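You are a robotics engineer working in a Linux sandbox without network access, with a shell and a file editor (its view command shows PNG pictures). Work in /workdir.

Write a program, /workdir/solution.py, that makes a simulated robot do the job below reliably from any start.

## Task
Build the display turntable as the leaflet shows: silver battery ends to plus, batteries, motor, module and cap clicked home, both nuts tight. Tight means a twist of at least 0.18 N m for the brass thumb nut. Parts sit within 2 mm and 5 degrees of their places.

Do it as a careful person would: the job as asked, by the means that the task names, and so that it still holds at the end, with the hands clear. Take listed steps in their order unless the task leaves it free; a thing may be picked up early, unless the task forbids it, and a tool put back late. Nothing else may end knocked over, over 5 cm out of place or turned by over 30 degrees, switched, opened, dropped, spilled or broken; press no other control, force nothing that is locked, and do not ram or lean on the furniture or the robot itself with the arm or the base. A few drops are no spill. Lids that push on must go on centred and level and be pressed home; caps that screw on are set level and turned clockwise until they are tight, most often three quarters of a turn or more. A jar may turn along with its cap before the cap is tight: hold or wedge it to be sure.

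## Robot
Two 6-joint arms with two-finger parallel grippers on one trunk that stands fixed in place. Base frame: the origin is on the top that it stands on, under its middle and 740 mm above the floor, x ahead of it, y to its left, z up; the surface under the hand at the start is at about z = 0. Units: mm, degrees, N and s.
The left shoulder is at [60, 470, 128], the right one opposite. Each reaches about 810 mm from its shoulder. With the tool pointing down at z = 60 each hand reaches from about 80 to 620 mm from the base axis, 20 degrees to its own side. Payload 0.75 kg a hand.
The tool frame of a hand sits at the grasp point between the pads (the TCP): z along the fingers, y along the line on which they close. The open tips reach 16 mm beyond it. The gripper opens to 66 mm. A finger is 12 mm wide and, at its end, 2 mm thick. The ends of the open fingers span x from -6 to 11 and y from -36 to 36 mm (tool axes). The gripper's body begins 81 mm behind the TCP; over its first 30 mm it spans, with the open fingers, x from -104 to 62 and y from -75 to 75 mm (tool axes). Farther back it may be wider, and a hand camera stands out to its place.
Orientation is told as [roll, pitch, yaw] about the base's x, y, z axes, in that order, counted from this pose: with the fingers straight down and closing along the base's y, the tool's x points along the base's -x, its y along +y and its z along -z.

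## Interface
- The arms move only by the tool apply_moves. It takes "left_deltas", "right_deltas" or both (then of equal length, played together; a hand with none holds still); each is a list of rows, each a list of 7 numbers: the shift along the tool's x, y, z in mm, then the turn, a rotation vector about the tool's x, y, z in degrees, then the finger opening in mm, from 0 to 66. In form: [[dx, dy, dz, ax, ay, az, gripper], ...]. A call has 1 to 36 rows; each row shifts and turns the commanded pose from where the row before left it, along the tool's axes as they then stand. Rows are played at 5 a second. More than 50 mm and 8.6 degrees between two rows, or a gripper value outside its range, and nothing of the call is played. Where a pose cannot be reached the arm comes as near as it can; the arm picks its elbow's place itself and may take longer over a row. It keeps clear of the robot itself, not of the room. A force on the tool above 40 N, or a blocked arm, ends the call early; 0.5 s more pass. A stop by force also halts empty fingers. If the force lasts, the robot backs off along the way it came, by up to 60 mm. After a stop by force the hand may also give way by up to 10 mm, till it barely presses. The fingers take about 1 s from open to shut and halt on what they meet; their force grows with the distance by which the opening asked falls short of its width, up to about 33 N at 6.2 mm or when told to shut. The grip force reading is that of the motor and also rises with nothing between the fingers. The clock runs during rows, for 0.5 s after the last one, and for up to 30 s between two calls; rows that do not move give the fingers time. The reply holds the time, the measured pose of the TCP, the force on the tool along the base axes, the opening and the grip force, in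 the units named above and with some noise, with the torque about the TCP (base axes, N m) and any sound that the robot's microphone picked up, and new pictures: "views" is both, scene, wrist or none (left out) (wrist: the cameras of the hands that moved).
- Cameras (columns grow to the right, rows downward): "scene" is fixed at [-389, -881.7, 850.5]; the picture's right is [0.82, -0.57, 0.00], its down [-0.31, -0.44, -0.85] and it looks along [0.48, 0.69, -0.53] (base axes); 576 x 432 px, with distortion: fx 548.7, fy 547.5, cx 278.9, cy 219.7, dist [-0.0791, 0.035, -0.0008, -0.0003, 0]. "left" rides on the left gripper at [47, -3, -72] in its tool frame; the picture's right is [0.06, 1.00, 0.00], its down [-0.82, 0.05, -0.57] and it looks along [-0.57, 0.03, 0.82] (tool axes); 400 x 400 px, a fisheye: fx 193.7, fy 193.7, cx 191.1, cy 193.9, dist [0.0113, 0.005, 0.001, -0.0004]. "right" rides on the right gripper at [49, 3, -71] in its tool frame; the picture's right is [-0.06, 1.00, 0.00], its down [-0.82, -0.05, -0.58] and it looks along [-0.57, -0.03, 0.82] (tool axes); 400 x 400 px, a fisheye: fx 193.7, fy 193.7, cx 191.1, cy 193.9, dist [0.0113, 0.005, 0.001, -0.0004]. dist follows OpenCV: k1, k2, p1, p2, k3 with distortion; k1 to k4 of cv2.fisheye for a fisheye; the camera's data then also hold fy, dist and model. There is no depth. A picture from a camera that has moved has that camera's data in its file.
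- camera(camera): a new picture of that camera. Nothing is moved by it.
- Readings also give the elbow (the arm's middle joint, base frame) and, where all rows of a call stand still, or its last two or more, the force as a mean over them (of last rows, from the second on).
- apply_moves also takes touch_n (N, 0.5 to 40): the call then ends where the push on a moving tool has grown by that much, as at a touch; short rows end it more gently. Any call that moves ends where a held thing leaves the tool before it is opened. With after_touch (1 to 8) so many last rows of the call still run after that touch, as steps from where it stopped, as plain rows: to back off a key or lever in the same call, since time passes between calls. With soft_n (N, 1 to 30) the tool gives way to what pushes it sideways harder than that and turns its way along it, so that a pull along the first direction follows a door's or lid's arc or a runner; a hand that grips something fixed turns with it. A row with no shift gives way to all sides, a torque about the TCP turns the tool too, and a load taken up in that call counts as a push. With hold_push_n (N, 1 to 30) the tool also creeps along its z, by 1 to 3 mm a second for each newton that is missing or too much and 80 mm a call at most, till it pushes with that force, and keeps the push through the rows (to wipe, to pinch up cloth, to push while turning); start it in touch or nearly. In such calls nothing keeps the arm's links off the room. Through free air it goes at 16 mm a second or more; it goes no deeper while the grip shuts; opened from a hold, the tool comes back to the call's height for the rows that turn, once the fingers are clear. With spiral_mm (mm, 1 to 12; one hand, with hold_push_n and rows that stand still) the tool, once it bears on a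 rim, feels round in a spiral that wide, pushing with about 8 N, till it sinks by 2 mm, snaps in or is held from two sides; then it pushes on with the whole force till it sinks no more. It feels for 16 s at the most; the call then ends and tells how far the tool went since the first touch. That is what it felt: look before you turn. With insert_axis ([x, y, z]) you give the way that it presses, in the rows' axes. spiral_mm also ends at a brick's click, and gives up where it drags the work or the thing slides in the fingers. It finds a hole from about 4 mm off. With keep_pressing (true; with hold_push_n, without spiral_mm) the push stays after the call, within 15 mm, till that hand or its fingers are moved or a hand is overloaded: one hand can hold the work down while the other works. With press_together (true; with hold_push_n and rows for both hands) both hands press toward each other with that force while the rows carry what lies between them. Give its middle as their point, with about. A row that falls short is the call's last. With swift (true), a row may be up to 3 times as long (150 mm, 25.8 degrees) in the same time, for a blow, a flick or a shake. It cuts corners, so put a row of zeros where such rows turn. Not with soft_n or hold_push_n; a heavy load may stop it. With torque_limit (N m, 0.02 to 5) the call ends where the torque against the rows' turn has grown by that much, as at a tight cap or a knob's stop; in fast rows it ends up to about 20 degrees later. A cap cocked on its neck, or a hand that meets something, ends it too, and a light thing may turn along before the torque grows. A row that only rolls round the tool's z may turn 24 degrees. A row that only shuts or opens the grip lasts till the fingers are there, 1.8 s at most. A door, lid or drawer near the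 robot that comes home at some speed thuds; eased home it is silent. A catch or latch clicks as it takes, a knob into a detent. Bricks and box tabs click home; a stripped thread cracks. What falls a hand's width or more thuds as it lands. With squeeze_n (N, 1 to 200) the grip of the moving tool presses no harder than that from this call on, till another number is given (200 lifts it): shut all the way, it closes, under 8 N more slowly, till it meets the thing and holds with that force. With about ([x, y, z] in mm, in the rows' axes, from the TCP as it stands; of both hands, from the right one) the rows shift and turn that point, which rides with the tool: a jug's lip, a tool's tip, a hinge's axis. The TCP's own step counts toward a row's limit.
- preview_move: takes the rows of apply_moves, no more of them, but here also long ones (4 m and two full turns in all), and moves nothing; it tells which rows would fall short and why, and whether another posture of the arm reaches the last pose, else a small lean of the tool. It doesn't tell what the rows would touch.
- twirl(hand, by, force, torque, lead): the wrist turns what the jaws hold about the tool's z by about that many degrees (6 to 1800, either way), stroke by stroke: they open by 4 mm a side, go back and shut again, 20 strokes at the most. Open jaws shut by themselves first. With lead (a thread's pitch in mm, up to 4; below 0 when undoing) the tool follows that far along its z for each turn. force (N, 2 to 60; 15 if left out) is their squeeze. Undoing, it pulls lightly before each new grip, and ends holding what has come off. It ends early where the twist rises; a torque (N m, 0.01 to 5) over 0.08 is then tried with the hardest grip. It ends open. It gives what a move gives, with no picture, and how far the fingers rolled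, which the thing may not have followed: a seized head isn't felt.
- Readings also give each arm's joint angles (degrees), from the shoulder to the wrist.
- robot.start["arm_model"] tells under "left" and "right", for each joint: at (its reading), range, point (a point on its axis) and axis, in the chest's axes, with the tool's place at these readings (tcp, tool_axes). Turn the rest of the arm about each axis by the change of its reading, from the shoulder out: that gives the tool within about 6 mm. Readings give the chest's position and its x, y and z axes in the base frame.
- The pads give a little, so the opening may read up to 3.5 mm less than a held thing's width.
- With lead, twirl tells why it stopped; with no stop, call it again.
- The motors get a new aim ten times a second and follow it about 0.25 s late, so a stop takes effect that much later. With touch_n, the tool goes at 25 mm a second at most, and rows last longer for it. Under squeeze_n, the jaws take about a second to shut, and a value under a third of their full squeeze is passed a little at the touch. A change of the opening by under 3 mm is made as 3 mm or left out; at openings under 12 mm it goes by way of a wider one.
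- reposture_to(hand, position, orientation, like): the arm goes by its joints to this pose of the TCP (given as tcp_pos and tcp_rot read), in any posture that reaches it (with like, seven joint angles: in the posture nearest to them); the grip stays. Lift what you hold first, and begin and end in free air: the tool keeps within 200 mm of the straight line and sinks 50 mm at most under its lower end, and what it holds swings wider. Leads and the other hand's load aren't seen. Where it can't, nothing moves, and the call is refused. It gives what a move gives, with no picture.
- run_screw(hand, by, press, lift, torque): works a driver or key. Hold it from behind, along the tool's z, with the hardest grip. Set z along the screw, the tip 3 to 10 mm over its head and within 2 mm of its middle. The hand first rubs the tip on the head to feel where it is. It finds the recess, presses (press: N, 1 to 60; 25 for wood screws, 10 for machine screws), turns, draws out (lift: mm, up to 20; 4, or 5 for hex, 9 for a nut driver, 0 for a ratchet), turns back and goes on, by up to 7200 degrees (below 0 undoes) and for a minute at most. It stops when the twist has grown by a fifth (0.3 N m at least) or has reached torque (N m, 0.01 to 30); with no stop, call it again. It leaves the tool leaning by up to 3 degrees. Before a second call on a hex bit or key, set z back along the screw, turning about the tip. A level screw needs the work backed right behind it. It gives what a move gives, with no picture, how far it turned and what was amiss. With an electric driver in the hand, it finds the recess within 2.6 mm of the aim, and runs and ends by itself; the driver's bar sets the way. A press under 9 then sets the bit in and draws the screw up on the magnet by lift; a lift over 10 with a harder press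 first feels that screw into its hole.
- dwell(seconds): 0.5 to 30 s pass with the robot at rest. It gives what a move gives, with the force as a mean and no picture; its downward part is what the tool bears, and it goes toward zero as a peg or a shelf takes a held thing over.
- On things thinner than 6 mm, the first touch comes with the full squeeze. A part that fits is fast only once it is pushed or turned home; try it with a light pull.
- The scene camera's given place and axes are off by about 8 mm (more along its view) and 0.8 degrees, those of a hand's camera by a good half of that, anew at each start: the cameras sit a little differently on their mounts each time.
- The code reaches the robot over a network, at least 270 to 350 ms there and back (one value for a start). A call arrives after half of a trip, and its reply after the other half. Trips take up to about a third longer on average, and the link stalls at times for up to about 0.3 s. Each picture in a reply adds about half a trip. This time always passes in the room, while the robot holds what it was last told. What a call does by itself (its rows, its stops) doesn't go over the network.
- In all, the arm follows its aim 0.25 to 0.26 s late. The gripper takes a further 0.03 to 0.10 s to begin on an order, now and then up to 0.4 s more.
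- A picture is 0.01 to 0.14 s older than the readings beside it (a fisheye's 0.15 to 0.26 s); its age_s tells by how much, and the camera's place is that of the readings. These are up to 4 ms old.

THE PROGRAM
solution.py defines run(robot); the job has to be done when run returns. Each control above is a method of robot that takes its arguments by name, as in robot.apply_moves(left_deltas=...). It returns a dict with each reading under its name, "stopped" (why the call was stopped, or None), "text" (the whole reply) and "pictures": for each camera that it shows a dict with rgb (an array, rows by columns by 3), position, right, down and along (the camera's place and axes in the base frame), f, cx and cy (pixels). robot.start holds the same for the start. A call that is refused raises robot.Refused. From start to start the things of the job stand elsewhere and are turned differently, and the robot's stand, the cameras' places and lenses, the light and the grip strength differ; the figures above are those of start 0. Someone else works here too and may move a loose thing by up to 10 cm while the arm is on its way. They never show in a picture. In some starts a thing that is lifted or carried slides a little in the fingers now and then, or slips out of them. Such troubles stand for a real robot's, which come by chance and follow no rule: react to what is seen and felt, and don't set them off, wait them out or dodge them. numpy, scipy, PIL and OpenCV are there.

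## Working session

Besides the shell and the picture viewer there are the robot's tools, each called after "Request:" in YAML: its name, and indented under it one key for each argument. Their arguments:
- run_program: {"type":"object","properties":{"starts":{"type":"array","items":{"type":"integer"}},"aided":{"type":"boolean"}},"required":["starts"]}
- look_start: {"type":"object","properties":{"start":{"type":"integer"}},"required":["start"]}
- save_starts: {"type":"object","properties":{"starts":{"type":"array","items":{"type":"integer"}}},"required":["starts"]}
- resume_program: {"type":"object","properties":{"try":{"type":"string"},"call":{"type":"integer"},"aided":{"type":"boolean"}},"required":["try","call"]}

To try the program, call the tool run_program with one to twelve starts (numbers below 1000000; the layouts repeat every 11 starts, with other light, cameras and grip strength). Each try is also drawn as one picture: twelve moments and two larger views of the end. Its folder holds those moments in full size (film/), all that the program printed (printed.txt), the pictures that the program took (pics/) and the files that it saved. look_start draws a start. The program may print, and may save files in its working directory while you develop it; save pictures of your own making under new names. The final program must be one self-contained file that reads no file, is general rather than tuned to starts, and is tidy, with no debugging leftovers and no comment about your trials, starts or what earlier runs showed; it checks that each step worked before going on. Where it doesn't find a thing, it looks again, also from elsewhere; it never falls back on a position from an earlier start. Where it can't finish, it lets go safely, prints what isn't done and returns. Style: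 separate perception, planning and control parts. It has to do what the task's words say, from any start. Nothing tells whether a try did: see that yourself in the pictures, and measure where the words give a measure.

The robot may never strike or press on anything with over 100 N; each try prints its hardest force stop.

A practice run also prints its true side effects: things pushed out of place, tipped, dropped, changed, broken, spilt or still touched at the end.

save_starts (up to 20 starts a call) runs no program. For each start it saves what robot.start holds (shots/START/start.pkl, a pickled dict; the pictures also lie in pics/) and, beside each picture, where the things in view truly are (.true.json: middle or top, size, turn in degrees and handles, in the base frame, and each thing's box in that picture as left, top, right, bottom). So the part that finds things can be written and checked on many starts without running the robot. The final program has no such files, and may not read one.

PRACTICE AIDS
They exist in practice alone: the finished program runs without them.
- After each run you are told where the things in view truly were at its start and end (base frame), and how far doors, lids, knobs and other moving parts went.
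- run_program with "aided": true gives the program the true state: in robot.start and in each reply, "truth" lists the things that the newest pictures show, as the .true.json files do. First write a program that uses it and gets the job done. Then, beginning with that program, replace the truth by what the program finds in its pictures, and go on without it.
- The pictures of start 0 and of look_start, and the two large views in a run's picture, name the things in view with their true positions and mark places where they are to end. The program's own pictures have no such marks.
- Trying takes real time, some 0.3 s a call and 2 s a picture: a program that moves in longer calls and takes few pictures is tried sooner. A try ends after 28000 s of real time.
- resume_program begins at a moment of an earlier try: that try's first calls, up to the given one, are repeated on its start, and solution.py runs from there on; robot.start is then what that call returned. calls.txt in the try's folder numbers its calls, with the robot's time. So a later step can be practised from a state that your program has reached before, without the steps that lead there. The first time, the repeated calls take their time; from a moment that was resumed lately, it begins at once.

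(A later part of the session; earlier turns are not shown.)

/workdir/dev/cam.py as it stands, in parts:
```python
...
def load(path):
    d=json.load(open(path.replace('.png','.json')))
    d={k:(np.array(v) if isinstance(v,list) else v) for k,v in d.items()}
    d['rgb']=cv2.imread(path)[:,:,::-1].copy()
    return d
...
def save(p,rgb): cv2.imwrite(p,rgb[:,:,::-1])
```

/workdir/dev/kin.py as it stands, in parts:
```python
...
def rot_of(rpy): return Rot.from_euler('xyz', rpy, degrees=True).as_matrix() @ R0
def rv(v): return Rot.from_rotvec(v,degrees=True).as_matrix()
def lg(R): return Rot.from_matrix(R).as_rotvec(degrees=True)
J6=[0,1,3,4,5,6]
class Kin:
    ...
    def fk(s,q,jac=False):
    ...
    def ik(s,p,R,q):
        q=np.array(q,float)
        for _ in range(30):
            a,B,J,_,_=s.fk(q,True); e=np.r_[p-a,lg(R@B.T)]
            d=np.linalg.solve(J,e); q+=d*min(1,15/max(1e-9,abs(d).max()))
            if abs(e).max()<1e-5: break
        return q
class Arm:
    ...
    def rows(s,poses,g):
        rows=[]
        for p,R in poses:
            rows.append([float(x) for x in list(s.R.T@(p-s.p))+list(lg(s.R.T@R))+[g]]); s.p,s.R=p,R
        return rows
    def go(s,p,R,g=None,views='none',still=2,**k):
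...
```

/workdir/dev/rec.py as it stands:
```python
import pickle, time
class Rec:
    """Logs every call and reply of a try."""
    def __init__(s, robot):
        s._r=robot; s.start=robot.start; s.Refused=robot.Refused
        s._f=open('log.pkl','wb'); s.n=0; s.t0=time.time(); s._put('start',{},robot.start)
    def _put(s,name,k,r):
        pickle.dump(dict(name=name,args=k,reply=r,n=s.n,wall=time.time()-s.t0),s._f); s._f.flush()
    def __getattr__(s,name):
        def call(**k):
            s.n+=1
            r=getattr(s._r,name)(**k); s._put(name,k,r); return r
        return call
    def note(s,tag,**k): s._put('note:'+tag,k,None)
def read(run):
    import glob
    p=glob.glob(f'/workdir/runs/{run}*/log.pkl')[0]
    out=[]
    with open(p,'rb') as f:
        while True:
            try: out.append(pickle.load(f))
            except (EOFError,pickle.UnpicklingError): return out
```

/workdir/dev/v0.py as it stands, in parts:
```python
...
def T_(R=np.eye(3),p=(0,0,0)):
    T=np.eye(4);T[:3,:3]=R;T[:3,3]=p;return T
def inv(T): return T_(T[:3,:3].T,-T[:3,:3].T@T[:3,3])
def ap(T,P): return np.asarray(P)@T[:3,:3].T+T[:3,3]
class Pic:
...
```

```bash
cd /workdir/dev; cat > t4.py <<'EOF'
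from ba import *
from kin import Kin,rot_of,J6
from scipy.optimize import least_squares
log=rec.read('006')
E=[(h,e['reply'],Pic(c)) for e in log[1:] if e['reply'] for h,c in e['reply']['pictures'].items()]
M,Ts=pickle.load(open('Ts2.pkl','rb'))
print(log[0]['reply']['arm_model'])
for hand in('left','right'):
    k=Kin(log[0]['reply'],hand)
    D=[]
    for (h,r,p),T in zip(E,Ts):
        if h!=hand: continue
        Ttcp=T_(rot_of(r[h+'_tcp_rot']),r[h+'_tcp_pos']);D.append((np.array(r[h+'_joint angles'])[J6],Ttcp,p.T,inv(T)))
    mounts=[inv(d[1])@d[2] for d in D];mt=T_(Rot.from_matrix([m[:3,:3] for m in mounts]).mean().as_matrix(),np.mean([m[:3,3] for m in mounts],0))
    print(hand,'mount',mt[:3,3],np.std([m[:3,3] for m in mounts],0),np.std([lg(m[:3,:3]@mt[:3,:3].T) for m in mounts],0))
    qs=[]
    for d in D:
        A=d[2]@inv(mt);qs.append(k.ik(A[:3,3],A[:3,:3],d[0]))
    def grav(q):
        p,R,J,A,P=k.fk(q,True)
        ms=[(1,(P[1]+P[2])/2,.8),(2,(P[2]+P[4])/2,.7),(5,p-R[:,2]*130,.6),(5,p-R[:,2]*110-R[:,0]*70,.1)]
        return np.array([sum(np.cross(c-P[j],[0,0,-9.81e-3*m])@A[j] for l,c,m in ms if l>=j) for j in range(6)])
    G=[grav(q) for q in qs]
    def res(x,full):
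        out=[];W=T_(rv([x[22]*full,x[23]*full,x[15]]),np.array([313,-40,0])+x[12:15]);m=mt@T_(rv(x[9:12]),x[6:9])
        for q,g,d in zip(qs,G,D):
            p,R=k.fk(q+x[:6]+g*x[16:22]);C=inv(W)@T_(R,p)@m
            # compare where the chassis centre lies in the camera, and turn
            a=inv(C);b=inv(d[3]);out+=list(C[:3,:3]@(ap(a,[0,0,30])-ap(b,[0,0,30])*(1+x[24]/100)))+list(lg(C[:3,:3]@d[3][:3,:3].T)*2)
        return np.r_[out,x*np.r_[[.1]*6,[.05]*3,[.5]*3,[.03]*3,.1,[.05]*6,.1,.1,.1]]
    for full in(0,1):
        s=least_squares(res,np.zeros(25),args=(full,));x=s.x;r=s.fun[:-25].reshape(-1,6)*[1,1,1,.5,.5,.5]
        print('off',x[:6],'cam',x[6:12],'W',x[12:16],x[22:24],'comp',x[16:22],'scale%',x[24],'rms',r.std(0))
    print(np.c_[r[22:],np.array(G)[22:,1:]])
EOF
python3 t4.py
```

```text
{'left': {'at': [55.18, 35.02, 0.0, 39.3, 0.04, 107.08, 54.68], 'range': [[-175.0, 175.0], [-104.0, 70.0], [0.0, 0.0], [2.0, 178.0], [-175.0, 175.0], [-105.0, 126.0], [-175.0, 175.0]], 'point': [[60.0, 470.0, -48.0], [60.0, 470.0, 0.0], [60.0, 470.0, 0.0], [186.2, 288.6, 211.6], [296.1, 130.6, 265.6], [351.1, 51.5, 292.7], [349.6, 53.6, 188.0]], 'axis': [[0.0, 0.0, -1.0], [0.8209, 0.571, 0.0], [0.0, 0.0, 0.0], [0.8209, 0.571, 0.0], [-0.5498, 0.7904, -0.2704], [0.821, 0.5709, -0.0007], [0.0144, -0.0195, 0.9997]], 'slides': [False, False, False, False, False, False, False], 'tcp': [348.3, 55.4, 93.0], 'tool_axes': [[-0.9999, 0.008, 0.0138], [0.0082, 0.9998, 0.0194], [-0.0136, 0.0195, -0.9997]]}, 'right': {'at': [30.65, -0.96, 0.0, 80.84, 0.05, 101.2, 30.46], 'range': [[-175.0, 175.0], [-104.0, 70.0], [0.0, 0.0], [2.0, 178.0], [-175.0, 175.0], [-105.0, 126.0], [-175.0, 175.0]], 'point': [[60.0, -470.0, -48.0], [60.0, -470.0, 0.0], [60.0, -470.0, 0.0], [106.9, -442.2, 301.0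], [276.3, -341.8, 336.1], [360.9, -291.6, 353.7], [359.2, -292.6, 249.0]], 'axis': [[0.0, 0.0, 1.0], [-0.5098, 0.8603, 0.0], [0.0, 0.0, 0.0], [-0.5098, 0.8603, 0.0], [0.8469, 0.5019, 0.1757], [-0.51, 0.8602, 0.0009], [-0.0166, -0.0088, -0.9998]], 'slides': [False, False, False, False, False, False, False], 'tcp': [357.7, -293.4, 154.0], 'tool_axes': [[-0.9999, -0.0026, 0.0158], [-0.0028, 1.0, -0.0088], [-0.0158, -0.0088, -0.9998]]}}
left mount [ 47.24  -2.74 -71.51] [0.2  0.27 0.2 ] [0.04 0.04 0.03]
off [ 0.1  -1.54  3.19  0.49 -1.5  -2.18] cam [ 1.1  -0.84  6.43 -0.12 -0.19 -0.04] W [-0.31  0.49  3.56  0.15] [0. 0.] comp [  0.     0.01  -0.47   1.06   2.51 -13.31] scale% 0.5622066180768888 rms [0.41 0.84 0.92 1.55 0.53 0.63]
off [ 0.24 -2.32  3.6   0.21 -1.5  -2.16] cam [ 1.03 -0.84  6.21 -0.14 -0.17 -0.02] W [ 0.28 -0.06  9.26  0.05] [-0.32 -0.56] comp [ -0.     0.03  -0.57   0.96   2.51 -12.59] scale% 0.6595519526817388 rms [0.42 0.84 0.93 1.54 0.53 0.62]
[[-0.17 -0.36  0.15 -0.4   0.02 -0.06  7.5   3.14  0.05  0.05 -0.  ]
 [-0.13 -0.28  0.48 -0.46 -0.06 -0.07  7.52  3.14  0.04  0.06  0.  ]
 [-0.17  0.    0.22 -0.42 -0.03 -0.06  7.52  3.14  0.05  0.05  0.  ]
 [-0.07 -0.16  0.25 -0.27  0.01 -0.09  7.58  3.13  0.05  0.04 -0.  ]
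 [-0.13 -0.33  0.34 -0.35  0.   -0.06  7.49  3.15  0.05  0.06  0.  ]
 [-0.2  -0.44  0.28 -0.29 -0.04 -0.06  7.51  3.14  0.05  0.05 -0.  ]
 [-0.21 -0.16  0.4  -0.4   0.01 -0.05  7.52  3.14  0.05  0.05  0.  ]
 [-0.17 -0.25  0.44 -0.36 -0.03 -0.06  7.52  3.14  0.04  0.05  0.  ]
 [-0.33 -0.13  0.27 -0.38  0.02 -0.05  7.54  3.14  0.05  0.05 -0.  ]
 [-0.44 -0.29  0.51 -0.41 -0.09 -0.09  7.53  3.14  0.05  0.05 -0.  ]
 [-0.19 -0.27  0.29 -0.38  0.01 -0.08  7.53  3.14  0.04  0.05 -0.  ]
 [-0.16 -0.14  0.35 -0.34 -0.03 -0.08  7.53  3.13  0.05  0.05 -0.  ]
 [-0.12 -0.21  0.24 -0.29  0.06 -0.07  7.53  3.14  0.04  0.05 -0.  ]]
right mount [ 47.17   2.49 -71.35] [0.24 0.33 0.17] [0.03 0.03 0.03]
off [ 0.05 -6.16 -4.82 -1.82  0.65  2.35] cam [ 4.68 -5.62 13.24  0.5  -1.18 -0.76] W [-6.3  -8.35 -4.61 -0.99] [-0.  0.] comp [ 0.    0.55  2.56  6.57  4.07 -6.85] scale% -0.4636789862083554 rms [1.08 0.53 2.66 1.42 0.92 0.34]
off [  0.5  -15.4   -4.81  -2.72   0.42   2.23] cam [ 5.16 -1.85  7.79  0.97 -1.3  -0.86] W [ 0.54  0.6  73.86 -0.36] [ 6.54 -5.28] comp [ 0.    0.58  2.79  3.57  1.35 -2.76] scale% 0.40559260510662765 rms [1.1  0.71 2.53 1.35 0.91 0.35]
[[ 0.1  -0.18 -0.73  0.11  0.25  0.03  6.4   3.08  0.05  0.05 -0.  ]
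 [ 0.08 -0.08 -0.67  0.19  0.17  0.    6.4   3.08  0.04  0.05 -0.  ]
 [ 0.11 -0.19 -0.73  0.08  0.21  0.01  6.4   3.08  0.04  0.05 -0.  ]
 [ 0.05 -0.49 -0.9   0.18  0.16  0.03  6.43  3.07  0.04  0.04 -0.  ]
 [ 0.17  0.27 -0.36  0.11  0.21  0.    6.34  3.1   0.04  0.06 -0.  ]
 [ 0.07  0.3  -0.48  0.08  0.19 -0.01  6.35  3.09  0.04  0.05 -0.  ]
 [ 0.09  0.12 -0.51  0.04  0.24  0.04  6.36  3.1   0.04  0.06 -0.  ]
 [ 0.19  0.22 -0.19  0.15  0.13  0.04  6.35  3.09  0.04  0.05 -0.  ]
 [ 0.2   0.2  -0.24  0.12  0.15  0.03  6.36  3.1   0.04  0.05 -0.  ]
 [ 0.05  0.05 -0.5   0.13  0.15  0.    6.36  3.09  0.04  0.05 -0.  ]
 [ 0.24 -0.03 -0.39  0.04  0.25  0.03  6.36  3.1   0.04  0.06 -0.  ]
 [ 0.26  0.16 -0.58  0.12  0.13  0.06  6.36  3.09  0.05  0.05 -0.  ]
 [ 0.05  0.06 -0.3   0.13  0.14  0.02  6.36  3.09  0.04  0.05 -0.  ]]
```

```bash
cd /workdir/dev; python3 - <<'EOF'
s=open('t4.py').read()
s=s.replace("print(log[0]['reply']['arm_model'])","")
i=s.index("    for full in(0,1)")
s=s[:i]+"""    W=T_(np.eye(3),[313,-40,0])
    pics=[(p,T) for (h,r,p),T in zip(E,Ts) if h==hand]
    for q,g,d,(p,T) in list(zip(qs,G,D,pics))[:24]:
        A=W@d[3]@inv(mt);qt=k.ik(A[:3,3],A[:3,:3],q)
        print(q.round(0),qt-q,g[1:],np.array(fit(M,p,T,(.7,))[1:]))
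"""
open('t5.py','w').write(s)
EOF
python3 t5.py
```

```text
left mount [ 47.24  -2.74 -71.51] [0.2  0.27 0.2 ] [0.04 0.04 0.03]
[59. 44. 44.  7. 85. 86.] [-0.15 -0.75  2.32  0.34 -2.3  -2.84] [7.58 3.16 0.01 0.07 0.01] [0.54 0.36]
[ 61.  39.  44. -23.  87.  82.] [-1.04 -3.18  6.93  1.67 -5.64 -1.57] [7.28 3.15 0.26 0.09 0.01] [0.59 0.3 ]
[ 64.  25.  75. -11.  79. 137.] [-0.07 -0.28  1.33  0.42 -1.43 -2.21] [ 6.18  3.01  0.14 -0.04  0.01] [0.6  0.31]
[57. 28. 60. -1. 87. 80.] [-0.   -0.39  1.7   0.13 -2.05 -2.4 ] [6.59 3.14 0.08 0.05 0.01] [0.53 0.35]
[ 57.  37.  50. -10.  83.  54.] [-0.24 -0.36  1.51  0.59 -1.96 -2.51] [7.25 3.21 0.14 0.12 0.  ] [0.61 0.29]
[ 57.  39.  49.  18.  76. -28.] [ 0.03 -0.08  1.    1.05 -1.91 -2.97] [ 7.41  3.28 -0.18  0.19  0.01] [0.62 0.31]
[ 67.  40.  41. -18.  83.  34.] [-0.2  -0.65  1.93  0.55 -2.28 -2.09] [ 7.44  3.24  0.19  0.18 -0.01] [0.52 0.35]
[ 59.  25.  72.   0.  81. 148.] [ 0.09 -0.22  1.24  0.37 -1.19 -2.3 ] [ 6.22  3.02  0.03 -0.04  0.  ] [0.59 0.32]
[ 59.  35.  53.  -5.  78. 146.] [ 0.04 -0.66  2.17  0.26 -1.63 -2.19] [7.03 3.15 0.08 0.06 0.01] [0.53 0.36]
[ 59.  41.  39.   3.  83. -12.] [-0.14 -0.5   1.91  1.03 -2.42 -2.7 ] [ 7.5   3.25 -0.04  0.21 -0.  ] [0.61 0.3 ]
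[ 55.  43.  43.   7.  93. 115.] [-0.06 -0.88  2.56  0.22 -2.04 -2.78] [ 7.46  3.06 -0.   -0.02 -0.  ] [0.52 0.32]
[ 59.  40.  49.  18.  74. -35.] [ 0.06 -0.01  0.84  1.01 -1.82 -2.86] [ 7.48  3.29 -0.18  0.19  0.01] [0.59 0.33]
[ 62.  28.  68. -24.  85. 115.] [ -2.52  -9.39  20.48   0.33 -22.53  -0.46] [ 6.48  3.03  0.26 -0.05  0.01] [0.33 0.44]
[ 62.  34.  53. -14.  81.  32.] [-0.13  0.1   0.58  0.5  -1.46 -2.38] [ 7.09  3.24  0.15  0.15 -0.01] [0.55 0.31]
[ 60.  41.  41.  13.  88. -12.] [-0.07 -0.03  1.04  0.94 -1.95 -2.9 ] [ 7.48  3.21 -0.13  0.14  0.01] [0.58 0.3 ]
[56. 41. 42.  7. 81.  5.] [-0.06 -0.21  1.29  0.7  -2.06 -2.69] [ 7.54  3.27 -0.05  0.2   0.01] [0.6  0.31]
[59. 48. 34. -0. 99.  4.] [-0.02 -0.32  1.49  0.7  -2.19 -2.46] [ 7.77  3.12  0.01  0.06 -0.  ] [0.49 0.38]
[ 61.  38.  54. -20.  75.  29.] [-0.11  0.09  0.56  0.5  -1.47 -2.24] [ 7.34  3.27  0.19  0.17 -0.01] [0.59 0.31]
[ 60.  44.  37.   1. 103.  29.] [-0.17 -1.01  2.89  0.64 -3.06 -2.73] [ 7.49  3.07  0.02  0.03 -0.  ] [0.52 0.36]
[62. 41. 46. -7. 85. 21.] [-0.07 -0.15  1.13  0.53 -2.01 -2.37] [ 7.5   3.22  0.08  0.13 -0.  ] [0.57 0.34]
[65. 47. 35. -3. 88. 10.] [-0.16 -0.37  1.51  0.83 -2.25 -2.54] [ 7.82  3.21  0.03  0.15 -0.  ] [0.55 0.36]
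[64. 36. 53.  1. 77. -6.] [-0.1   0.02  0.86  0.85 -1.97 -2.6 ] [ 7.23  3.28 -0.01  0.19 -0.  ] [0.58 0.34]
[61. 43. 45. -0. 92. 41.] [-0.08 -0.21  1.31  0.41 -2.06 -2.55] [ 7.5   3.14  0.05  0.05 -0.  ] [0.57 0.31]
[61. 43. 44. -0. 92. 41.] [-0.1  -0.05  0.95  0.45 -1.76 -2.57] [7.52 3.14 0.04 0.06 0.  ] [0.57 0.31]
right mount [ 47.17   2.49 -71.35] [0.24 0.33 0.17] [0.03 0.03 0.03]
[56. 32. 58. -2. 94. 65.] [ 0.43  1.91 -2.45 -2.44  2.99  1.9 ] [ 6.77  3.09  0.08  0.   -0.  ] [0.6  0.33]
[ 61.  19.  81. -20.  89. 146.] [-5.82 -7.17  8.76  6.43 -8.12 -1.84] [ 5.64  2.91  0.2  -0.14  0.01] [0.15 0.55]
[ 60.  21.  74.   6.  79. -30.] [ 0.21  1.19 -1.03 -2.71  2.54  1.6 ] [ 6.04  3.19 -0.08  0.11  0.  ] [0.59 0.37]
[58. 34. 56. -6. 97. -8.] [ 0.4   1.74 -2.13 -2.74  2.99  1.73] [ 6.9   3.1   0.04  0.01 -0.01] [0.61 0.34]
[59. 24. 77.  2. 69. -6.] [ 0.25  1.15 -1.11 -2.48  2.65  1.65] [ 6.28  3.18 -0.02  0.15  0.  ] [0.62 0.34]
[ 52.  35.  55.   1. 102.  99.] [ 0.45  2.42 -3.39 -2.44  3.37  1.89] [ 6.86  2.99  0.06 -0.1  -0.01] [0.64 0.33]
[ 61.  26.  69. -10.  87. -34.] [ 0.21  1.42 -1.47 -2.62  2.6   1.5 ] [ 6.41  3.11  0.05  0.03 -0.01] [0.6  0.34]
[ 60.  25.  73. -17.  71.  38.] [ 0.33  1.4  -1.4  -2.19  2.5   1.54] [ 6.38  3.21  0.17  0.14 -0.01] [0.6  0.36]
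[52. 25. 69.  5. 78. 36.] [ 0.42  1.39 -1.43 -2.38  2.5   1.91] [ 6.36  3.21 -0.    0.12  0.01] [0.61 0.32]
[53. 26. 68. -9. 89. 71.] [ 0.48  1.91 -2.22 -2.39  2.77  1.8 ] [ 6.33  3.08  0.14 -0.   -0.01] [0.66 0.35]
[ 61.  28.  63. -19.  87.  69.] [ 0.31  1.66 -1.81 -2.19  2.47  1.64] [ 6.55  3.13  0.22  0.04 -0.01] [0.61 0.32]
[ 59.  29.  61.   5.  84. -36.] [ 0.12  0.97 -0.75 -2.46  2.17  1.55] [ 6.68  3.2  -0.08  0.11  0.  ] [0.61 0.35]
[ 57.  19.  77. -11.  92. 105.] [ 0.45  2.02 -2.14 -2.57  2.6   1.86] [ 5.7   2.99  0.16 -0.09 -0.01] [0.66 0.33]
[49. 25. 73. 10. 82. 33.] [ 0.51  1.69 -2.04 -2.56  3.    2.01] [ 6.34  3.11 -0.04  0.05  0.01] [0.61 0.31]
[ 60.  21.  74. -12.  71.  30.] [ 0.31  1.46 -1.46 -2.21  2.67  1.52] [ 6.17  3.25  0.12  0.17 -0.  ] [0.57 0.38]
[58. 31. 64. -1. 67. -2.] [ 0.27  0.98 -0.86 -2.31  2.36  1.74] [ 6.94  3.3   0.01  0.22 -0.  ] [0.59 0.36]
[ 56.  32.  60.   9.  78. -22.] [ 0.18  1.12 -1.15 -2.42  2.59  1.66] [ 6.96  3.23 -0.1   0.14  0.01] [0.61 0.37]
[59. 25. 70. -1. 75. -3.] [ 0.29  1.26 -1.2  -2.46  2.57  1.72] [ 6.44  3.23  0.01  0.16 -0.  ] [0.58 0.38]
[61. 34. 56. -3. 87. -4.] [ 0.3   1.22 -1.31 -2.54  2.62  1.74] [ 7.01  3.19  0.02  0.1  -0.  ] [0.56 0.36]
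[62. 35. 58. -9. 96. 16.] [ 0.17  1.8  -2.33 -2.38  3.17  1.51] [ 6.98  3.07  0.1  -0.01 -0.01] [0.59 0.39]
[ 56.  34.  58.   4.  98. -10.] [ 0.35  1.85 -2.31 -2.69  3.17  1.88] [ 6.92  3.07 -0.05 -0.02  0.01] [0.61 0.39]
[ 60.  29.  67.   3.  66. -16.] [ 0.26  0.95 -0.76 -2.54  2.4   1.79] [ 6.8   3.29 -0.04  0.22 -0.  ] [0.61 0.35]
[57. 27. 74. -1. 80. 37.] [ 0.32  1.6  -1.86 -2.37  2.9   1.74] [ 6.4   3.08  0.05  0.05 -0.  ] [0.63 0.36]
[57. 27. 74. -0. 80. 37.] [ 0.35  1.73 -2.08 -2.41  3.11  1.74] [ 6.4   3.08  0.04  0.05 -0.  ] [0.62 0.34]
```

```bash
cd /workdir/dev; python3 - <<'EOF'
s=open('t4.py').read()
s=s.replace("print(log[0]['reply']['arm_model'])","")
s=s.replace("if h!=hand: continue","if h!=hand or fit(M,p,T,(.7,))[1]<.5 or p is E[1][2]: continue")
i=s.index("    for full in(0,1)")
s=s[:i]+"""    for name,free in (('off',list(range(16))),('off+scale',list(range(16))+[24]),('+comp',list(range(22))+[24]),('all',list(range(25)))):
        def f(y):
            x=np.zeros(25);x[free]=y;return res(x,1)
        s=least_squares(f,np.zeros(len(free)));x=np.zeros(25);x[free]=s.x;r=s.fun[:-25].reshape(-1,6)*[1,1,1,.5,.5,.5]
        print(name,'off',x[:6],'cam',x[6:12],'W',x[12:16],x[22:24],'comp',x[16:22],'scale%',x[24],'\\n   rms',r.std(0))
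        if name=='+comp': print(np.c_[r,np.array(G)[:,1:]][:22])
"""
open('t5.py','w').write(s)
EOF
python3 t5.py
```

```text
left mount [ 47.24  -2.72 -71.52] [0.2  0.26 0.18] [0.04 0.04 0.03]
off off [-0.01  0.   -0.5   0.69 -0.06 -2.69] cam [ 0.75  1.63  1.57 -0.46 -0.16  0.01] W [ 0.62 -0.43  7.34 -0.33] [0. 0.] comp [0. 0. 0. 0. 0. 0.] scale% 0.0 
   rms [0.17 0.13 0.28 0.09 0.08 0.04]
off+scale off [-0.03  0.08 -0.45  0.7  -0.19 -2.75] cam [ 0.66  1.26  1.89 -0.44 -0.16  0.01] W [ 0.94 -1.04  4.61 -0.37] [0. 0.] comp [0. 0. 0. 0. 0. 0.] scale% 0.7712735665310549 
   rms [0.13 0.13 0.22 0.09 0.08 0.03]
+comp off [-0.03  0.1  -0.57  0.71 -0.23 -2.75] cam [ 0.62  0.61  2.85 -0.49 -0.15  0.02] W [ 0.99 -1.16  3.37 -0.36] [0. 0.] comp [ 0.   -0.    0.04  0.43  0.42 -0.15] scale% 0.7715722832479327 
   rms [0.13 0.13 0.22 0.09 0.07 0.03]
[[-0.05 -0.   -0.02  0.08 -0.09  0.04  7.58  3.16  0.01  0.07  0.01]
 [ 0.11 -0.07  0.3   0.19 -0.06  0.02  6.18  3.01  0.14 -0.04  0.01]
 [ 0.06 -0.05 -0.58 -0.05  0.09  0.    6.59  3.14  0.08  0.05  0.01]
 [-0.07  0.29  0.18  0.06 -0.2   0.1   7.25  3.21  0.14  0.12  0.  ]
 [-0.19 -0.01  0.01  0.09 -0.04  0.01  7.41  3.28 -0.18  0.19  0.01]
 [ 0.01 -0.02  0.53  0.2   0.    0.02  7.44  3.24  0.19  0.18 -0.01]
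 [-0.05  0.07  0.08 -0.06 -0.06 -0.02  6.22  3.02  0.03 -0.04  0.  ]
 [-0.05  0.05 -0.22 -0.04 -0.05 -0.01  7.03  3.15  0.08  0.06  0.01]
 [ 0.09  0.29 -0.4   0.14 -0.14 -0.01  7.5   3.25 -0.04  0.21 -0.  ]
 [ 0.26  0.06 -0.06 -0.11 -0.1  -0.01  7.46  3.06 -0.   -0.02 -0.  ]
 [-0.08 -0.02 -0.1   0.06  0.   -0.05  7.48  3.29 -0.18  0.19  0.01]
 [ 0.12  0.2   0.37 -0.12 -0.04  0.04  7.09  3.24  0.15  0.15 -0.01]
 [ 0.13  0.05 -0.3  -0.01 -0.13  0.05  7.48  3.21 -0.13  0.14  0.01]
 [ 0.19  0.08 -0.09 -0.03 -0.05 -0.03  7.54  3.27 -0.05  0.2   0.01]
 [-0.03 -0.09  0.19 -0.02 -0.03  0.04  7.34  3.27  0.19  0.17 -0.01]
 [ 0.11  0.22 -0.2   0.14 -0.    0.01  7.49  3.07  0.02  0.03 -0.  ]
 [ 0.07  0.01 -0.01  0.01  0.09 -0.01  7.5   3.22  0.08  0.13 -0.  ]
 [-0.02 -0.24  0.25  0.15 -0.08 -0.01  7.82  3.21  0.03  0.15 -0.  ]
 [ 0.33  0.03 -0.07  0.13 -0.   -0.03  7.23  3.28 -0.01  0.19 -0.  ]
 [-0.05 -0.13 -0.17 -0.07  0.05 -0.    7.5   3.14  0.05  0.05 -0.  ]
 [-0.03 -0.12  0.18 -0.14 -0.04 -0.01  7.52  3.14  0.04  0.06  0.  ]
 [-0.04  0.15 -0.09 -0.09 -0.   -0.    7.52  3.14  0.05  0.05  0.  ]]
all off [ 0.09  0.03 -0.39  0.45 -0.23 -2.73] cam [ 0.56  0.52  2.88 -0.5  -0.14  0.03] W [ 1.11 -0.86  2.99 -0.46] [ 0.17 -0.24] comp [ 0.    0.01 -0.01  0.46  0.5   0.48] scale% 0.7980237015314849 
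   rms [0.11 0.11 0.18 0.09 0.06 0.04]
right mount [ 47.16   2.45 -71.36] [0.24 0.26 0.17] [0.03 0.03 0.03]
off off [ 0.19  0.19  0.1  -2.45  2.2   2.17] cam [ 0.91  0.79 -3.72  0.18 -0.1   0.03] W [-3.55 -4.99  5.25 -0.61] [0. 0.] comp [0. 0. 0. 0. 0. 0.] scale% 0.0 
   rms [0.15 0.2  0.3  0.09 0.1  0.05]
off+scale off [ 0.18  0.14  0.36 -2.46  1.96  2.18] cam [ 1.02  0.49 -3.44  0.21 -0.11  0.02] W [-3.48 -4.84  2.05 -0.61] [0. 0.] comp [0. 0. 0. 0. 0. 0.] scale% 1.066162326318841 
   rms [0.12 0.13 0.22 0.09 0.09 0.05]
+comp off [ 0.18  0.3   1.03 -2.47  1.98  2.17] cam [ 0.97  0.87 -4.1   0.23 -0.1   0.03] W [-3.32 -4.57  2.59 -0.61] [0. 0.] comp [-0.   -0.01 -0.25 -0.29 -0.04 -0.1 ] scale% 1.1364496200478447 
   rms [0.13 0.13 0.19 0.09 0.1  0.05]
[[ 0.06  0.07  0.18 -0.03  0.16  0.06  6.77  3.09  0.08  0.   -0.  ]
 [-0.25 -0.15  0.06  0.1   0.11 -0.12  6.04  3.19 -0.08  0.11  0.  ]
 [ 0.34 -0.11 -0.21  0.04  0.1   0.01  6.9   3.1   0.04  0.01 -0.01]
 [-0.29 -0.2   0.07  0.03  0.01 -0.07  6.28  3.18 -0.02  0.15  0.  ]
 [-0.16  0.2   0.28  0.    0.14 -0.04  6.86  2.99  0.06 -0.1  -0.01]
 [ 0.07 -0.07 -0.09  0.02 -0.11 -0.05  6.41  3.11  0.05  0.03 -0.01]
 [ 0.09 -0.06  0.1   0.01 -0.1  -0.05  6.38  3.21  0.17  0.14 -0.01]
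 [ 0.01  0.2  -0.11 -0.13  0.16  0.03  6.36  3.21 -0.    0.12  0.01]
 [ 0.13 -0.08 -0.08  0.    0.07 -0.02  6.33  3.08  0.14 -0.   -0.01]
 [-0.17 -0.01  0.   -0.11 -0.1   0.05  6.55  3.13  0.22  0.04 -0.01]
 [-0.01  0.21 -0.13 -0.26  0.03 -0.04  6.68  3.2  -0.08  0.11  0.  ]
 [-0.11 -0.21 -0.22  0.21  0.16  0.06  5.7   2.99  0.16 -0.09 -0.01]
 [-0.   -0.   -0.02  0.06  0.17 -0.07  6.34  3.11 -0.04  0.05  0.01]
 [-0.12 -0.1   0.23  0.12 -0.13 -0.05  6.17  3.25  0.12  0.17 -0.  ]
 [ 0.04  0.03 -0.08 -0.14  0.    0.04  6.94  3.3   0.01  0.22 -0.  ]
 [ 0.17 -0.11 -0.02 -0.15  0.01 -0.03  6.96  3.23 -0.1   0.14  0.01]
 [-0.03  0.09 -0.08  0.01  0.01 -0.01  6.44  3.23  0.01  0.16 -0.  ]
 [-0.2  -0.19  0.11 -0.07  0.06  0.02  7.01  3.19  0.02  0.1  -0.  ]
 [ 0.17 -0.22  0.12 -0.05 -0.23  0.09  6.98  3.07  0.1  -0.01 -0.01]
 [ 0.04  0.13 -0.69  0.05  0.06  0.06  6.92  3.07 -0.05 -0.02  0.01]
 [-0.06 -0.09 -0.14  0.02  0.11  0.04  6.8   3.29 -0.04  0.22 -0.  ]
 [ 0.04  0.09 -0.06 -0.02 -0.01  0.02  6.4   3.08  0.05  0.05 -0.  ]]
all off [ 0.14 -0.68  1.18 -2.39  1.97  2.16] cam [ 0.97  1.02 -4.34  0.29 -0.11  0.02] W [-2.61 -3.19 10.46 -0.64] [ 0.76 -0.38] comp [-0.   -0.01 -0.27 -0.55 -0.19 -0.32] scale% 1.2087023025984394 
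   rms [0.12 0.13 0.19 0.09 0.08 0.05]
```

```bash
cd /workdir
cat > dev/t6.py <<'EOF'
from kin import *; import rec
np.set_printoptions(precision=2,suppress=True,linewidth=200)
for run,hand in (('005','left'),('006','left'),('006','right')):
    log=rec.read(run); k=Kin(log[0]['reply'],hand)
    last=None;rows=[];pp=None
    for e in log:
        if e['name']=='apply_moves': last=e['reply']
        if e['name']=='note:cmd' and e['args']['hand']==hand:
            q=np.array(last[hand+'_joint angles'])[J6]; p,R=e['args']['p'],e['args']['R']
            qc=k.ik(p,R,q)
            if pp is not None:
                qb=k.ik(p+(pp[0]-p)*.15,R@rv(lg(R.T@pp[1])*.15),q)
                rows.append((q,qc,qc-qb))
            pp=(p,R)
    q,qc,dq=map(np.array,zip(*rows))
    if run=='005': q,qc,dq=q[100:],qc[100:],dq[100:]
    print(run,hand)
    for j in range(6):
        a=(q-qc)[dq[:,j]>.3,j];b=(q-qc)[dq[:,j]<-.3,j]
        print(j,'up',len(a),a.mean().round(2),a.std().round(2),'down',len(b),b.mean().round(2),b.std().round(2))
log=rec.read('005'); k=Kin(log[0]['reply'],'left');n=0
for e in log:
    if e['name']=='apply_moves': last=e['reply']
    if e['name']=='note:cmd' and e['args']['hand']=='left':
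        q=np.array(last['left_joint angles'])[J6];qc=k.ik(e['args']['p'],e['args']['R'],q)
        if n==0:q0=qc
        if 68<=n<86: print(qc-q0,q-q0)
        n+=1
EOF
cd dev; python3 t6.py
```

```text
005 left
0 up 11 -0.45 0.25 down 14 -0.03 0.24
1 up 16 -0.31 0.33 down 14 0.36 0.42
2 up 13 -0.17 0.21 down 16 0.71 0.34
3 up 9 0.35 0.39 down 15 0.35 0.29
4 up 19 -0.27 0.23 down 9 -0.01 0.17
5 up 15 -0.64 0.32 down 12 -0.12 0.31
006 left
0 up 7 -0.19 0.1 down 12 0.12 0.18
1 up 16 -0.32 0.28 down 8 1.03 0.52
2 up 10 -0.53 0.37 down 16 0.29 0.56
3 up 16 -0.25 0.13 down 10 0.05 0.13
4 up 15 0.02 0.29 down 11 0.32 0.28
5 up 11 -0.41 0.17 down 15 0.22 0.16
006 right
0 up 10 -0.03 0.09 down 12 0.28 0.15
1 up 15 -0.09 0.25 down 9 1.24 0.44
2 up 11 -0.27 0.3 down 15 0.46 0.29
3 up 14 -0.53 0.18 down 10 -0.38 0.08
4 up 18 -0.21 0.2 down 8 0.27 0.23
5 up 12 -0.1 0.18 down 12 0.43 0.31
[ 0. -0.  0. -0. -0.  0.] [ 0.01 -0.06  0.01 -0.35 -0.07  0.07]
[ 0.   -0.    0.    0.    0.25  0.  ] [ 0.01 -0.06  0.11 -0.35 -0.07  0.07]
[ 0.  -0.   0.   0.   0.5  0. ] [ 0.01 -0.06  0.11 -0.15  0.63  0.07]
[ 0.   -0.    0.    0.    0.75  0.  ] [ 0.01 -0.06  0.11 -0.15  0.63  0.07]
[ 0.  0. -0. -0.  1.  0.] [ 0.01 -0.06  0.11 -0.15  0.63  0.07]
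[ 0.   0.   0.  -0.   1.5  0. ] [ 0.01 -0.06  0.11 -0.25  1.43  0.07]
[ 0. -0.  0.  0.  2.  0.] [ 0.01 -0.06  0.11 -0.05  2.03  0.07]
[ 0. -0.  0.  0.  3.  0.] [ 0.01 -0.06  0.11 -0.15  2.63  0.07]
[ 0.   0.  -0.   0.   2.5  0. ] [ 0.01 -0.06  0.11 -0.15  2.33  0.07]
[ 0.  0. -0.  0.  2.  0.] [ 0.01 -0.06  0.11 -0.15  1.93  0.07]
[-0.   0.   0.  -0.   1.5  0. ] [ 0.01 -0.06  0.11 -0.15  1.73  0.07]
[ 0.  0. -0.  0.  1.  0.] [ 0.01 -0.06  0.11 -0.35  0.93  0.07]
[ 0.  -0.   0.   0.   0.5  0. ] [ 0.01 -0.06  0.21 -0.35  0.63  0.07]
[ 0. -0.  0.  0.  0.  0.] [ 0.01 -0.06  0.21 -0.05 -0.07  0.07]
[ 0. -0.  0. -0. -1.  0.] [ 0.01 -0.06  0.21 -0.15 -0.97  0.07]
[ 0.  0.  0. -0. -2.  0.] [ 0.01 -0.06  0.21 -0.05 -1.97  0.07]
[0. 0. 0. 0. 0. 0.] [ 0.01 -0.06  0.21 -0.25 -0.27  0.07]
[0.   0.   0.   0.   0.   0.25] [ 0.01 -0.06  0.21 -0.25 -0.27  0.07]
```

```bash
cd /workdir; cat > solution.py <<'EOF'
import sys; sys.path.insert(0,'/workdir/dev')
from kin import *
from rec import Rec
def run(robot):
    robot=Rec(robot)
    L=Arm(robot,'left');Rr=Arm(robot,'right')
    Rr.go([300,-300,250],rot_of([0,0,0]))
    L.go([313,110,150],rot_of([0,0,-50]))
    R=L.R
    for ax,st,n in (([0,0,-1],.5,24),([.574,-.819,0],.3,24),([-.574,.819,0],.3,24),([.819,.574,0],.3,24),([-.819,-.574,0],.3,24)):
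        for i in range(n): L.go(L.p+np.array(ax)*st,R,still=1)
    for i in range(10): L.go(L.p,R,still=1)
    for i in range(6): 
        L.r=robot.dwell(seconds=1);robot.note('cmd',hand='left',p=L.p,R=L.R)
EOF
```

```text
(no output)
```

Request:
run_program:
  starts: [0]

```text
start 0: the program ran to its end; ended at 173 s after 138 calls; force stops 0; side effects: none; picture: runs/007_start0/film.png
truly, at the start (base frame, mm): white gear middle [213.0, -245.0, 17.0], turned -90.0 degrees; yellow gear middle [210.0, -42.0, 17.0], turned 170.0 degrees; blue gear middle [283.0, -176.0, 17.0], turned 153.0 degrees; red drive gear middle [288.0, -263.0, 39.0], turned -123.0 degrees; clear top plate middle [373.0, 385.0, 18.0], turned -90.0 degrees; steel ball middle [249.0, 297.0, 17.0], turned 125.0 degrees; steel ball middle [262.0, 229.0, 17.0], turned -174.0 degrees; steel ball middle [180.0, 25.0, 17.0], turned -162.0 degrees; black platter middle [468.0, -258.0, 18.0], turned -87.0 degrees; green battery middle [209.0, 522.0, 7.0], turned -12.0 degrees; green battery middle [189.0, 285.0, 17.0], turned -1.0 degrees; brass thumb nut middle [241.0, 411.0, 17.0], turned -171.0 degrees; brass thumb nut middle [183.0, 188.0, 17.0], turned -92.0 degrees; round motor middle [224.0, 340.0, 22.0], turned 77.0 degrees; speed module middle [158.0, 120.0, 17.0], turned -134.0 degrees; silver centre cap middle [476.0, -141.0, 11.0], turned 87.0 degrees
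truly, at the end (base frame, mm): white gear middle [213.0, -245.0, 17.0], turned -90.0 degrees; yellow gear middle [210.0, -42.0, 17.0], turned 170.0 degrees; blue gear middle [283.0, -176.0, 17.0], turned 153.0 degrees; red drive gear middle [288.0, -263.0, 39.0], turned -123.0 degrees; clear top plate middle [373.0, 385.0, 18.0], turned -90.0 degrees; steel ball middle [249.0, 297.0, 17.0], turned 125.0 degrees; steel ball middle [262.0, 229.0, 17.0], turned -174.0 degrees; steel ball middle [180.0, 25.0, 17.0], turned -162.0 degrees; black platter middle [468.0, -258.0, 18.0], turned -87.0 degrees; green battery middle [209.0, 522.0, 7.0], turned -12.0 degrees; green battery middle [189.0, 285.0, 17.0], turned -1.0 degrees; brass thumb nut middle [241.0, 411.0, 17.0], turned -171.0 degrees; brass thumb nut middle [183.0, 188.0, 17.0], turned -92.0 degrees; round motor middle [224.0, 340.0, 22.0], turned 77.0 degrees; speed module middle [158.0, 120.0, 17.0], turned -134.0 degrees; silver centre cap middle [476.0, -141.0, 11.0], turned 87.0 degrees
```

```bash
cd /workdir/dev; cat > plot.py <<'EOF'
import numpy as np,cv2
COL=[(255,0,0),(0,140,0),(0,0,255),(0,0,0),(200,0,200),(0,170,200)]
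def panel(series,title,w=850,h=230,x=None):
    im=np.full((h,w,3),255,np.uint8);lo=min(np.nanmin(s) for s in series);hi=max(np.nanmax(s) for s in series)+1e-6
    for s,c in zip(series,COL):
        xx=np.linspace(45,w-5,len(s)) if x is None else 45+(x-x.min())/(np.ptp(x)+1e-9)*(w-50)
        p=np.c_[xx,h-8-(np.array(s)-lo)/(hi-lo)*(h-26)].astype(np.int32);cv2.polylines(im,[p],False,c,1,cv2.LINE_AA)
        for a in p: cv2.circle(im,tuple(a),1,c,-1)
    for t,y in((f'{hi:.2f}',22),(f'{lo:.2f}',h-6)): cv2.putText(im,t,(0,y),0,.4,(0,0,0))
    cv2.putText(im,title,(w//3,12),0,.45,(0,0,0));cv2.rectangle(im,(0,0),(w-1,h-1),(180,180,180));return im
def grid(ps,cols,path='/workdir/pics/a.png'):
    ps=list(ps)
    while len(ps)%cols: ps.append(ps[0]*0)
    cv2.imwrite(path,np.vstack([np.hstack(ps[i:i+cols]) for i in range(0,len(ps),cols)]))
EOF
cat > t7.py <<'EOF'
from kin import *; import rec; from plot import *
log=rec.read('007'); k=Kin(log[0]['reply'],'left');D=[]
for e in log:
    if e['name'] in('apply_moves','dwell'): last=e['reply']
    if e['name']=='note:cmd' and e['args']['hand']=='left':
        q=np.array(last['left_joint angles'])[J6];qc=k.ik(e['args']['p'],e['args']['R'],q)
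        D.append((q,qc,last['left_tcp_pos'],e['args']['p'],last['left_force']))
q,qc,p,pc,F=map(np.array,zip(*D));B=np.array([[.574,-.819,0],[.819,.574,0],[0,0,1]]).T
p=p@B;pc=pc@B;F=F@B
grid([panel([q[:,j],qc[:,j]],f'j{j}') for j in range(6)]+[panel([p[:,j],pc[:,j]],'rad tan z'.split()[j]) for j in range(3)]+[panel(F.T,'F')],2)
EOF
python3 t7.py
```

```text
(no output)
```

View /workdir/pics/a.png

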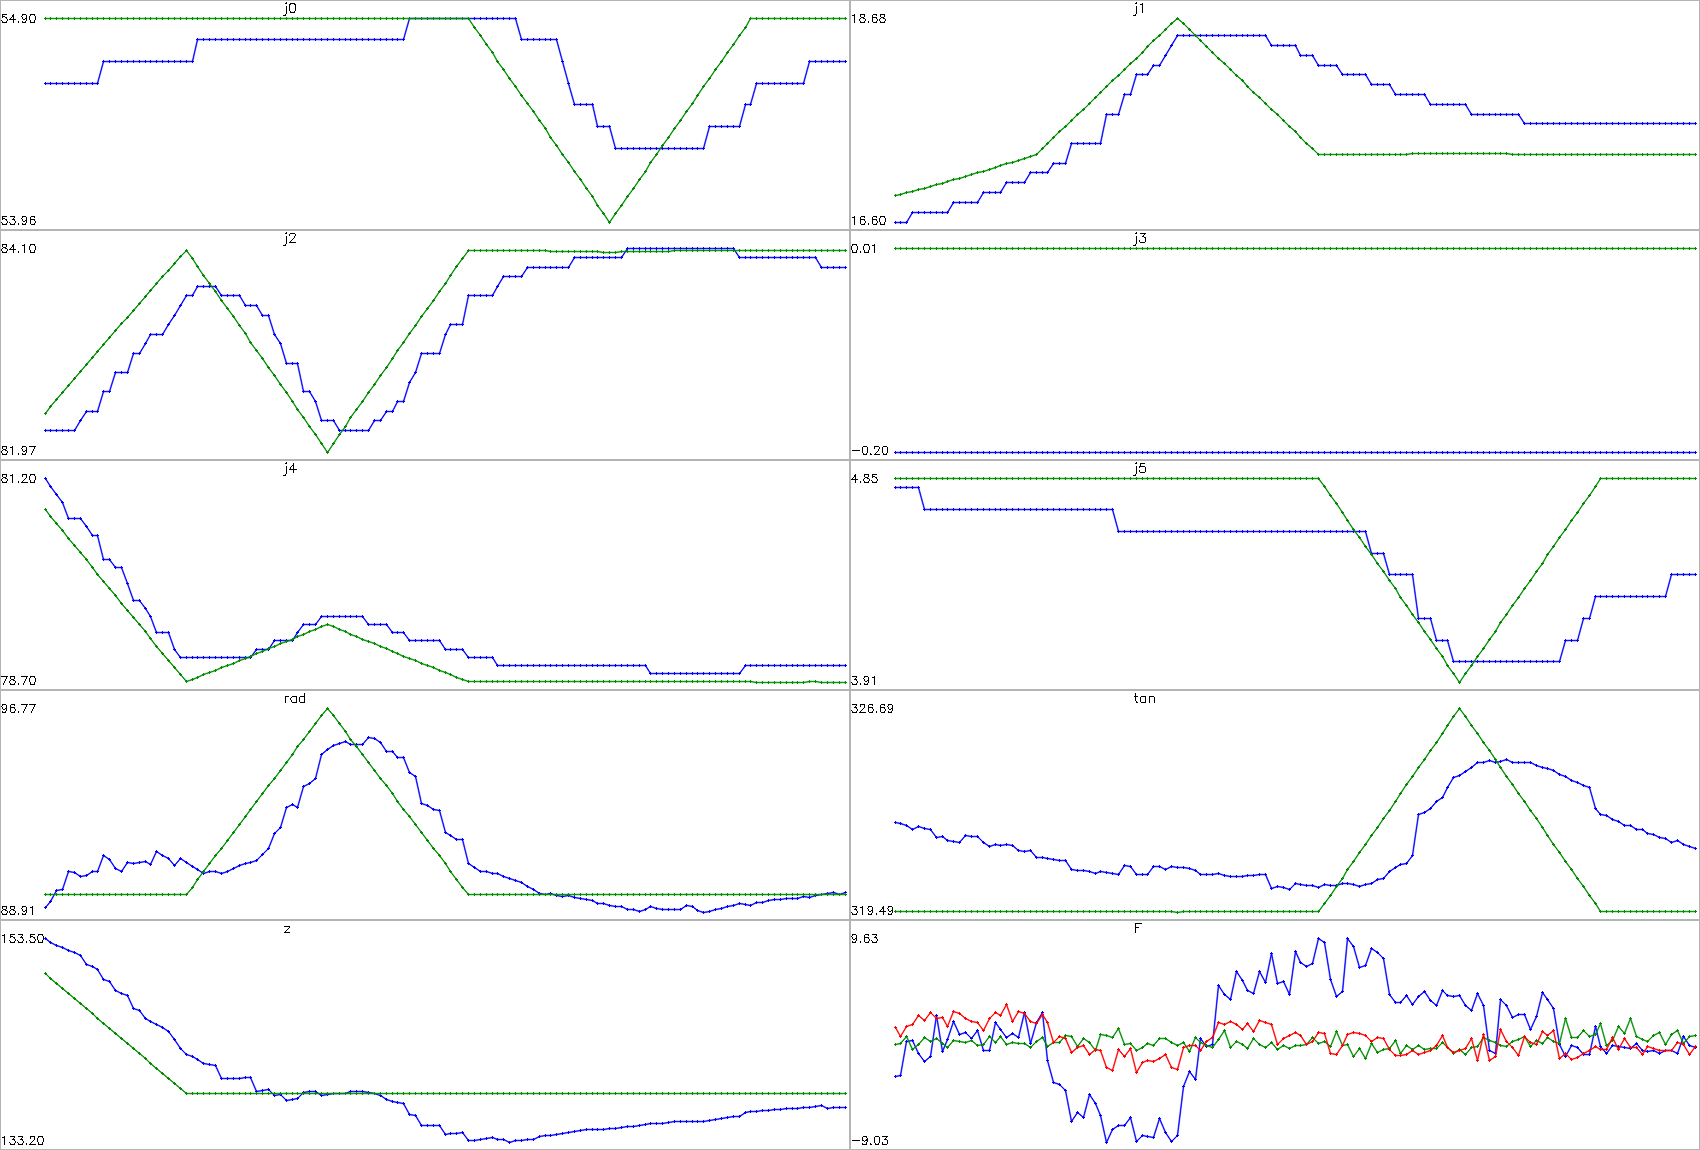

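```bash
cd /workdir; cat > solution.py <<'EOF'
import sys; sys.path.insert(0,'/workdir/dev')
from kin import *
from rec import Rec
def run(robot):
    robot=Rec(robot)
    L=Arm(robot,'left');Rr=Arm(robot,'right')
    L.go([280,300,200],rot_of([0,0,0]))
    Rr.go([300,-300,200],rot_of([0,0,0]))
    Rr.go([330,-330,100],rot_of([0,0,0]))
    Rr.go([400,-520,100],rot_of([0,-10,-90]))
    for g in (66,50,34,18,8,0):
        Rr.go(Rr.p,Rr.R,g=g,views='wrist',still=7)
    Rr.go([300,-300,230],rot_of([0,0,0]),g=66)
    Rr.go([230,-40,215],rot_of([0,0,-60]))
    Rr.go([230,-40,215],rot_of([0,0,-90]))
    L.go([230,200,230],rot_of([-90,0,0]),g=30)
    for a in (0,45,90,-45,-90,-135,-180):
        R=rot_of([-90,0,0])@rv([0,0,a])
        print(L.go([230,10,165],R,still=4)['left_joint angles'])
        robot.camera(camera='right')
EOF
```

```text
(no output)
```

Request:
run_program:
  starts: [3]

```text
start 3: the program ran to its end; ended at 65 s after 28 calls; force stops 0; side effects: none; picture: runs/008_start3/film.png
truly, at the start (base frame, mm): white gear middle [213.0, -395.0, 17.0], turned -90.0 degrees; yellow gear middle [207.0, -180.0, 17.0], turned 25.0 degrees; blue gear middle [235.0, -311.0, 17.0], turned -5.0 degrees; red drive gear middle [476.0, -430.0, 36.0], turned 32.0 degrees; clear top plate middle [433.0, 306.0, 18.0], turned -171.0 degrees; steel ball middle [433.0, 192.0, 17.0], turned 55.0 degrees; steel ball middle [203.0, 112.0, 17.0], turned -179.0 degrees; steel ball middle [401.0, 193.0, 17.0], turned -162.0 degrees; black platter middle [368.0, -265.0, 19.0], turned -90.0 degrees; green battery middle [229.0, 351.0, 17.0], turned -179.0 degrees; green battery middle [191.0, 273.0, 19.0], turned 26.0 degrees; brass thumb nut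 middle [308.0, 148.0, 17.0], turned 23.0 degrees; brass thumb nut middle [273.0, 104.0, 17.0], turned -88.0 degrees; round motor middle [222.0, 172.0, 22.0], turned 51.0 degrees; speed module middle [174.0, 72.0, 19.0], turned -123.0 degrees; silver centre cap middle [332.0, -388.0, 17.0], turned 36.0 degrees
truly, at the end (base frame, mm): white gear middle [213.0, -395.0, 17.0], turned -90.0 degrees; yellow gear middle [207.0, -180.0, 17.0], turned 25.0 degrees; blue gear middle [235.0, -311.0, 17.0], turned -5.0 degrees; red drive gear middle [476.0, -430.0, 36.0], turned 32.0 degrees; clear top plate middle [433.0, 306.0, 18.0], turned -171.0 degrees; steel ball middle [203.0, 112.0, 17.0], turned -179.0 degrees; steel ball middle [401.0, 193.0, 17.0], turned -162.0 degrees; black platter middle [368.0, -265.0, 19.0], turned -90.0 degrees; green battery middle [229.0, 351.0, 17.0], turned -179.0 degrees; green battery middle [191.0, 273.0, 19.0], turned 26.0 degrees; brass thumb nut middle [308.0, 148.0, 17.0], turned 23.0 degrees; brass thumb nut middle [273.0, 104.0, 17.0], turned -88.0 degrees; round motor middle [222.0, 172.0, 22.0], turned 51.0 degrees; speed module middle [174.0, 72.0, 19.0], turned -123.0 degrees; silver centre cap middle [332.0, -388.0, 17.0], turned 36.0 degrees; turntable chassis middle [313.0, -40.0, 47.0], turned -90.0 degrees
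[56.5, 13.6, 0.0, 129.1, 140.3, 59.6, -67.2]
[56.6, 13.6, 0.0, 129.1, 140.6, 59.4, -112.3]
[56.6, 13.6, 0.0, 129.1, 140.8, 59.3, -157.5]
[56.7, 13.7, 0.0, 129.1, 141.0, 59.8, -23.4]
[56.7, 13.7, 0.0, 129.1, 140.8, 59.5, 21.4]
[56.7, 13.7, 0.0, 129.1, 140.3, 59.6, 67.0]
[56.7, 13.7, 0.0, 129.1, 140.6, 59.7, 111.7]
```

```bash
cd /workdir/dev; python3 - <<'EOF'
import rec,numpy as np,cv2
from cam import save
log=rec.read('008')
cs=[(e['reply'],c) for e in log[1:] if e['reply'] for c in e['reply']['pictures'].values()]
print([(r.get('right_gripper_width'),r.get('right_grasp_force')) for r,c in cs]); print(cs[-1][0]['text'], cs[-1][0].keys())
g=lambda c:(255*(c['rgb']/255)**.6).astype(np.uint8)
a=np.hstack([g(cs[i][1]) for i in (0,2,4,5)])
b=[cv2.resize(g(cs[i][1])[:200,100:300],None,fx=2,fy=2,interpolation=cv2.INTER_CUBIC) for i in range(6,13)];b.append(b[0]*0)
save('../pics/a.png',np.vstack([a,np.hstack(b[:4]),np.hstack(b[4:])]))
EOF
```

```text
[(66.1, 0.1), (50.0, 0.0), (33.9, 0.1), (17.8, 0.1), (8.0, 0.1), (0.0, 23.6), (None, None), (None, None), (None, None), (None, None), (None, None), (None, None), (None, None)]
taken dict_keys(['stopped', 'text', 'taken', 'pictures'])
```

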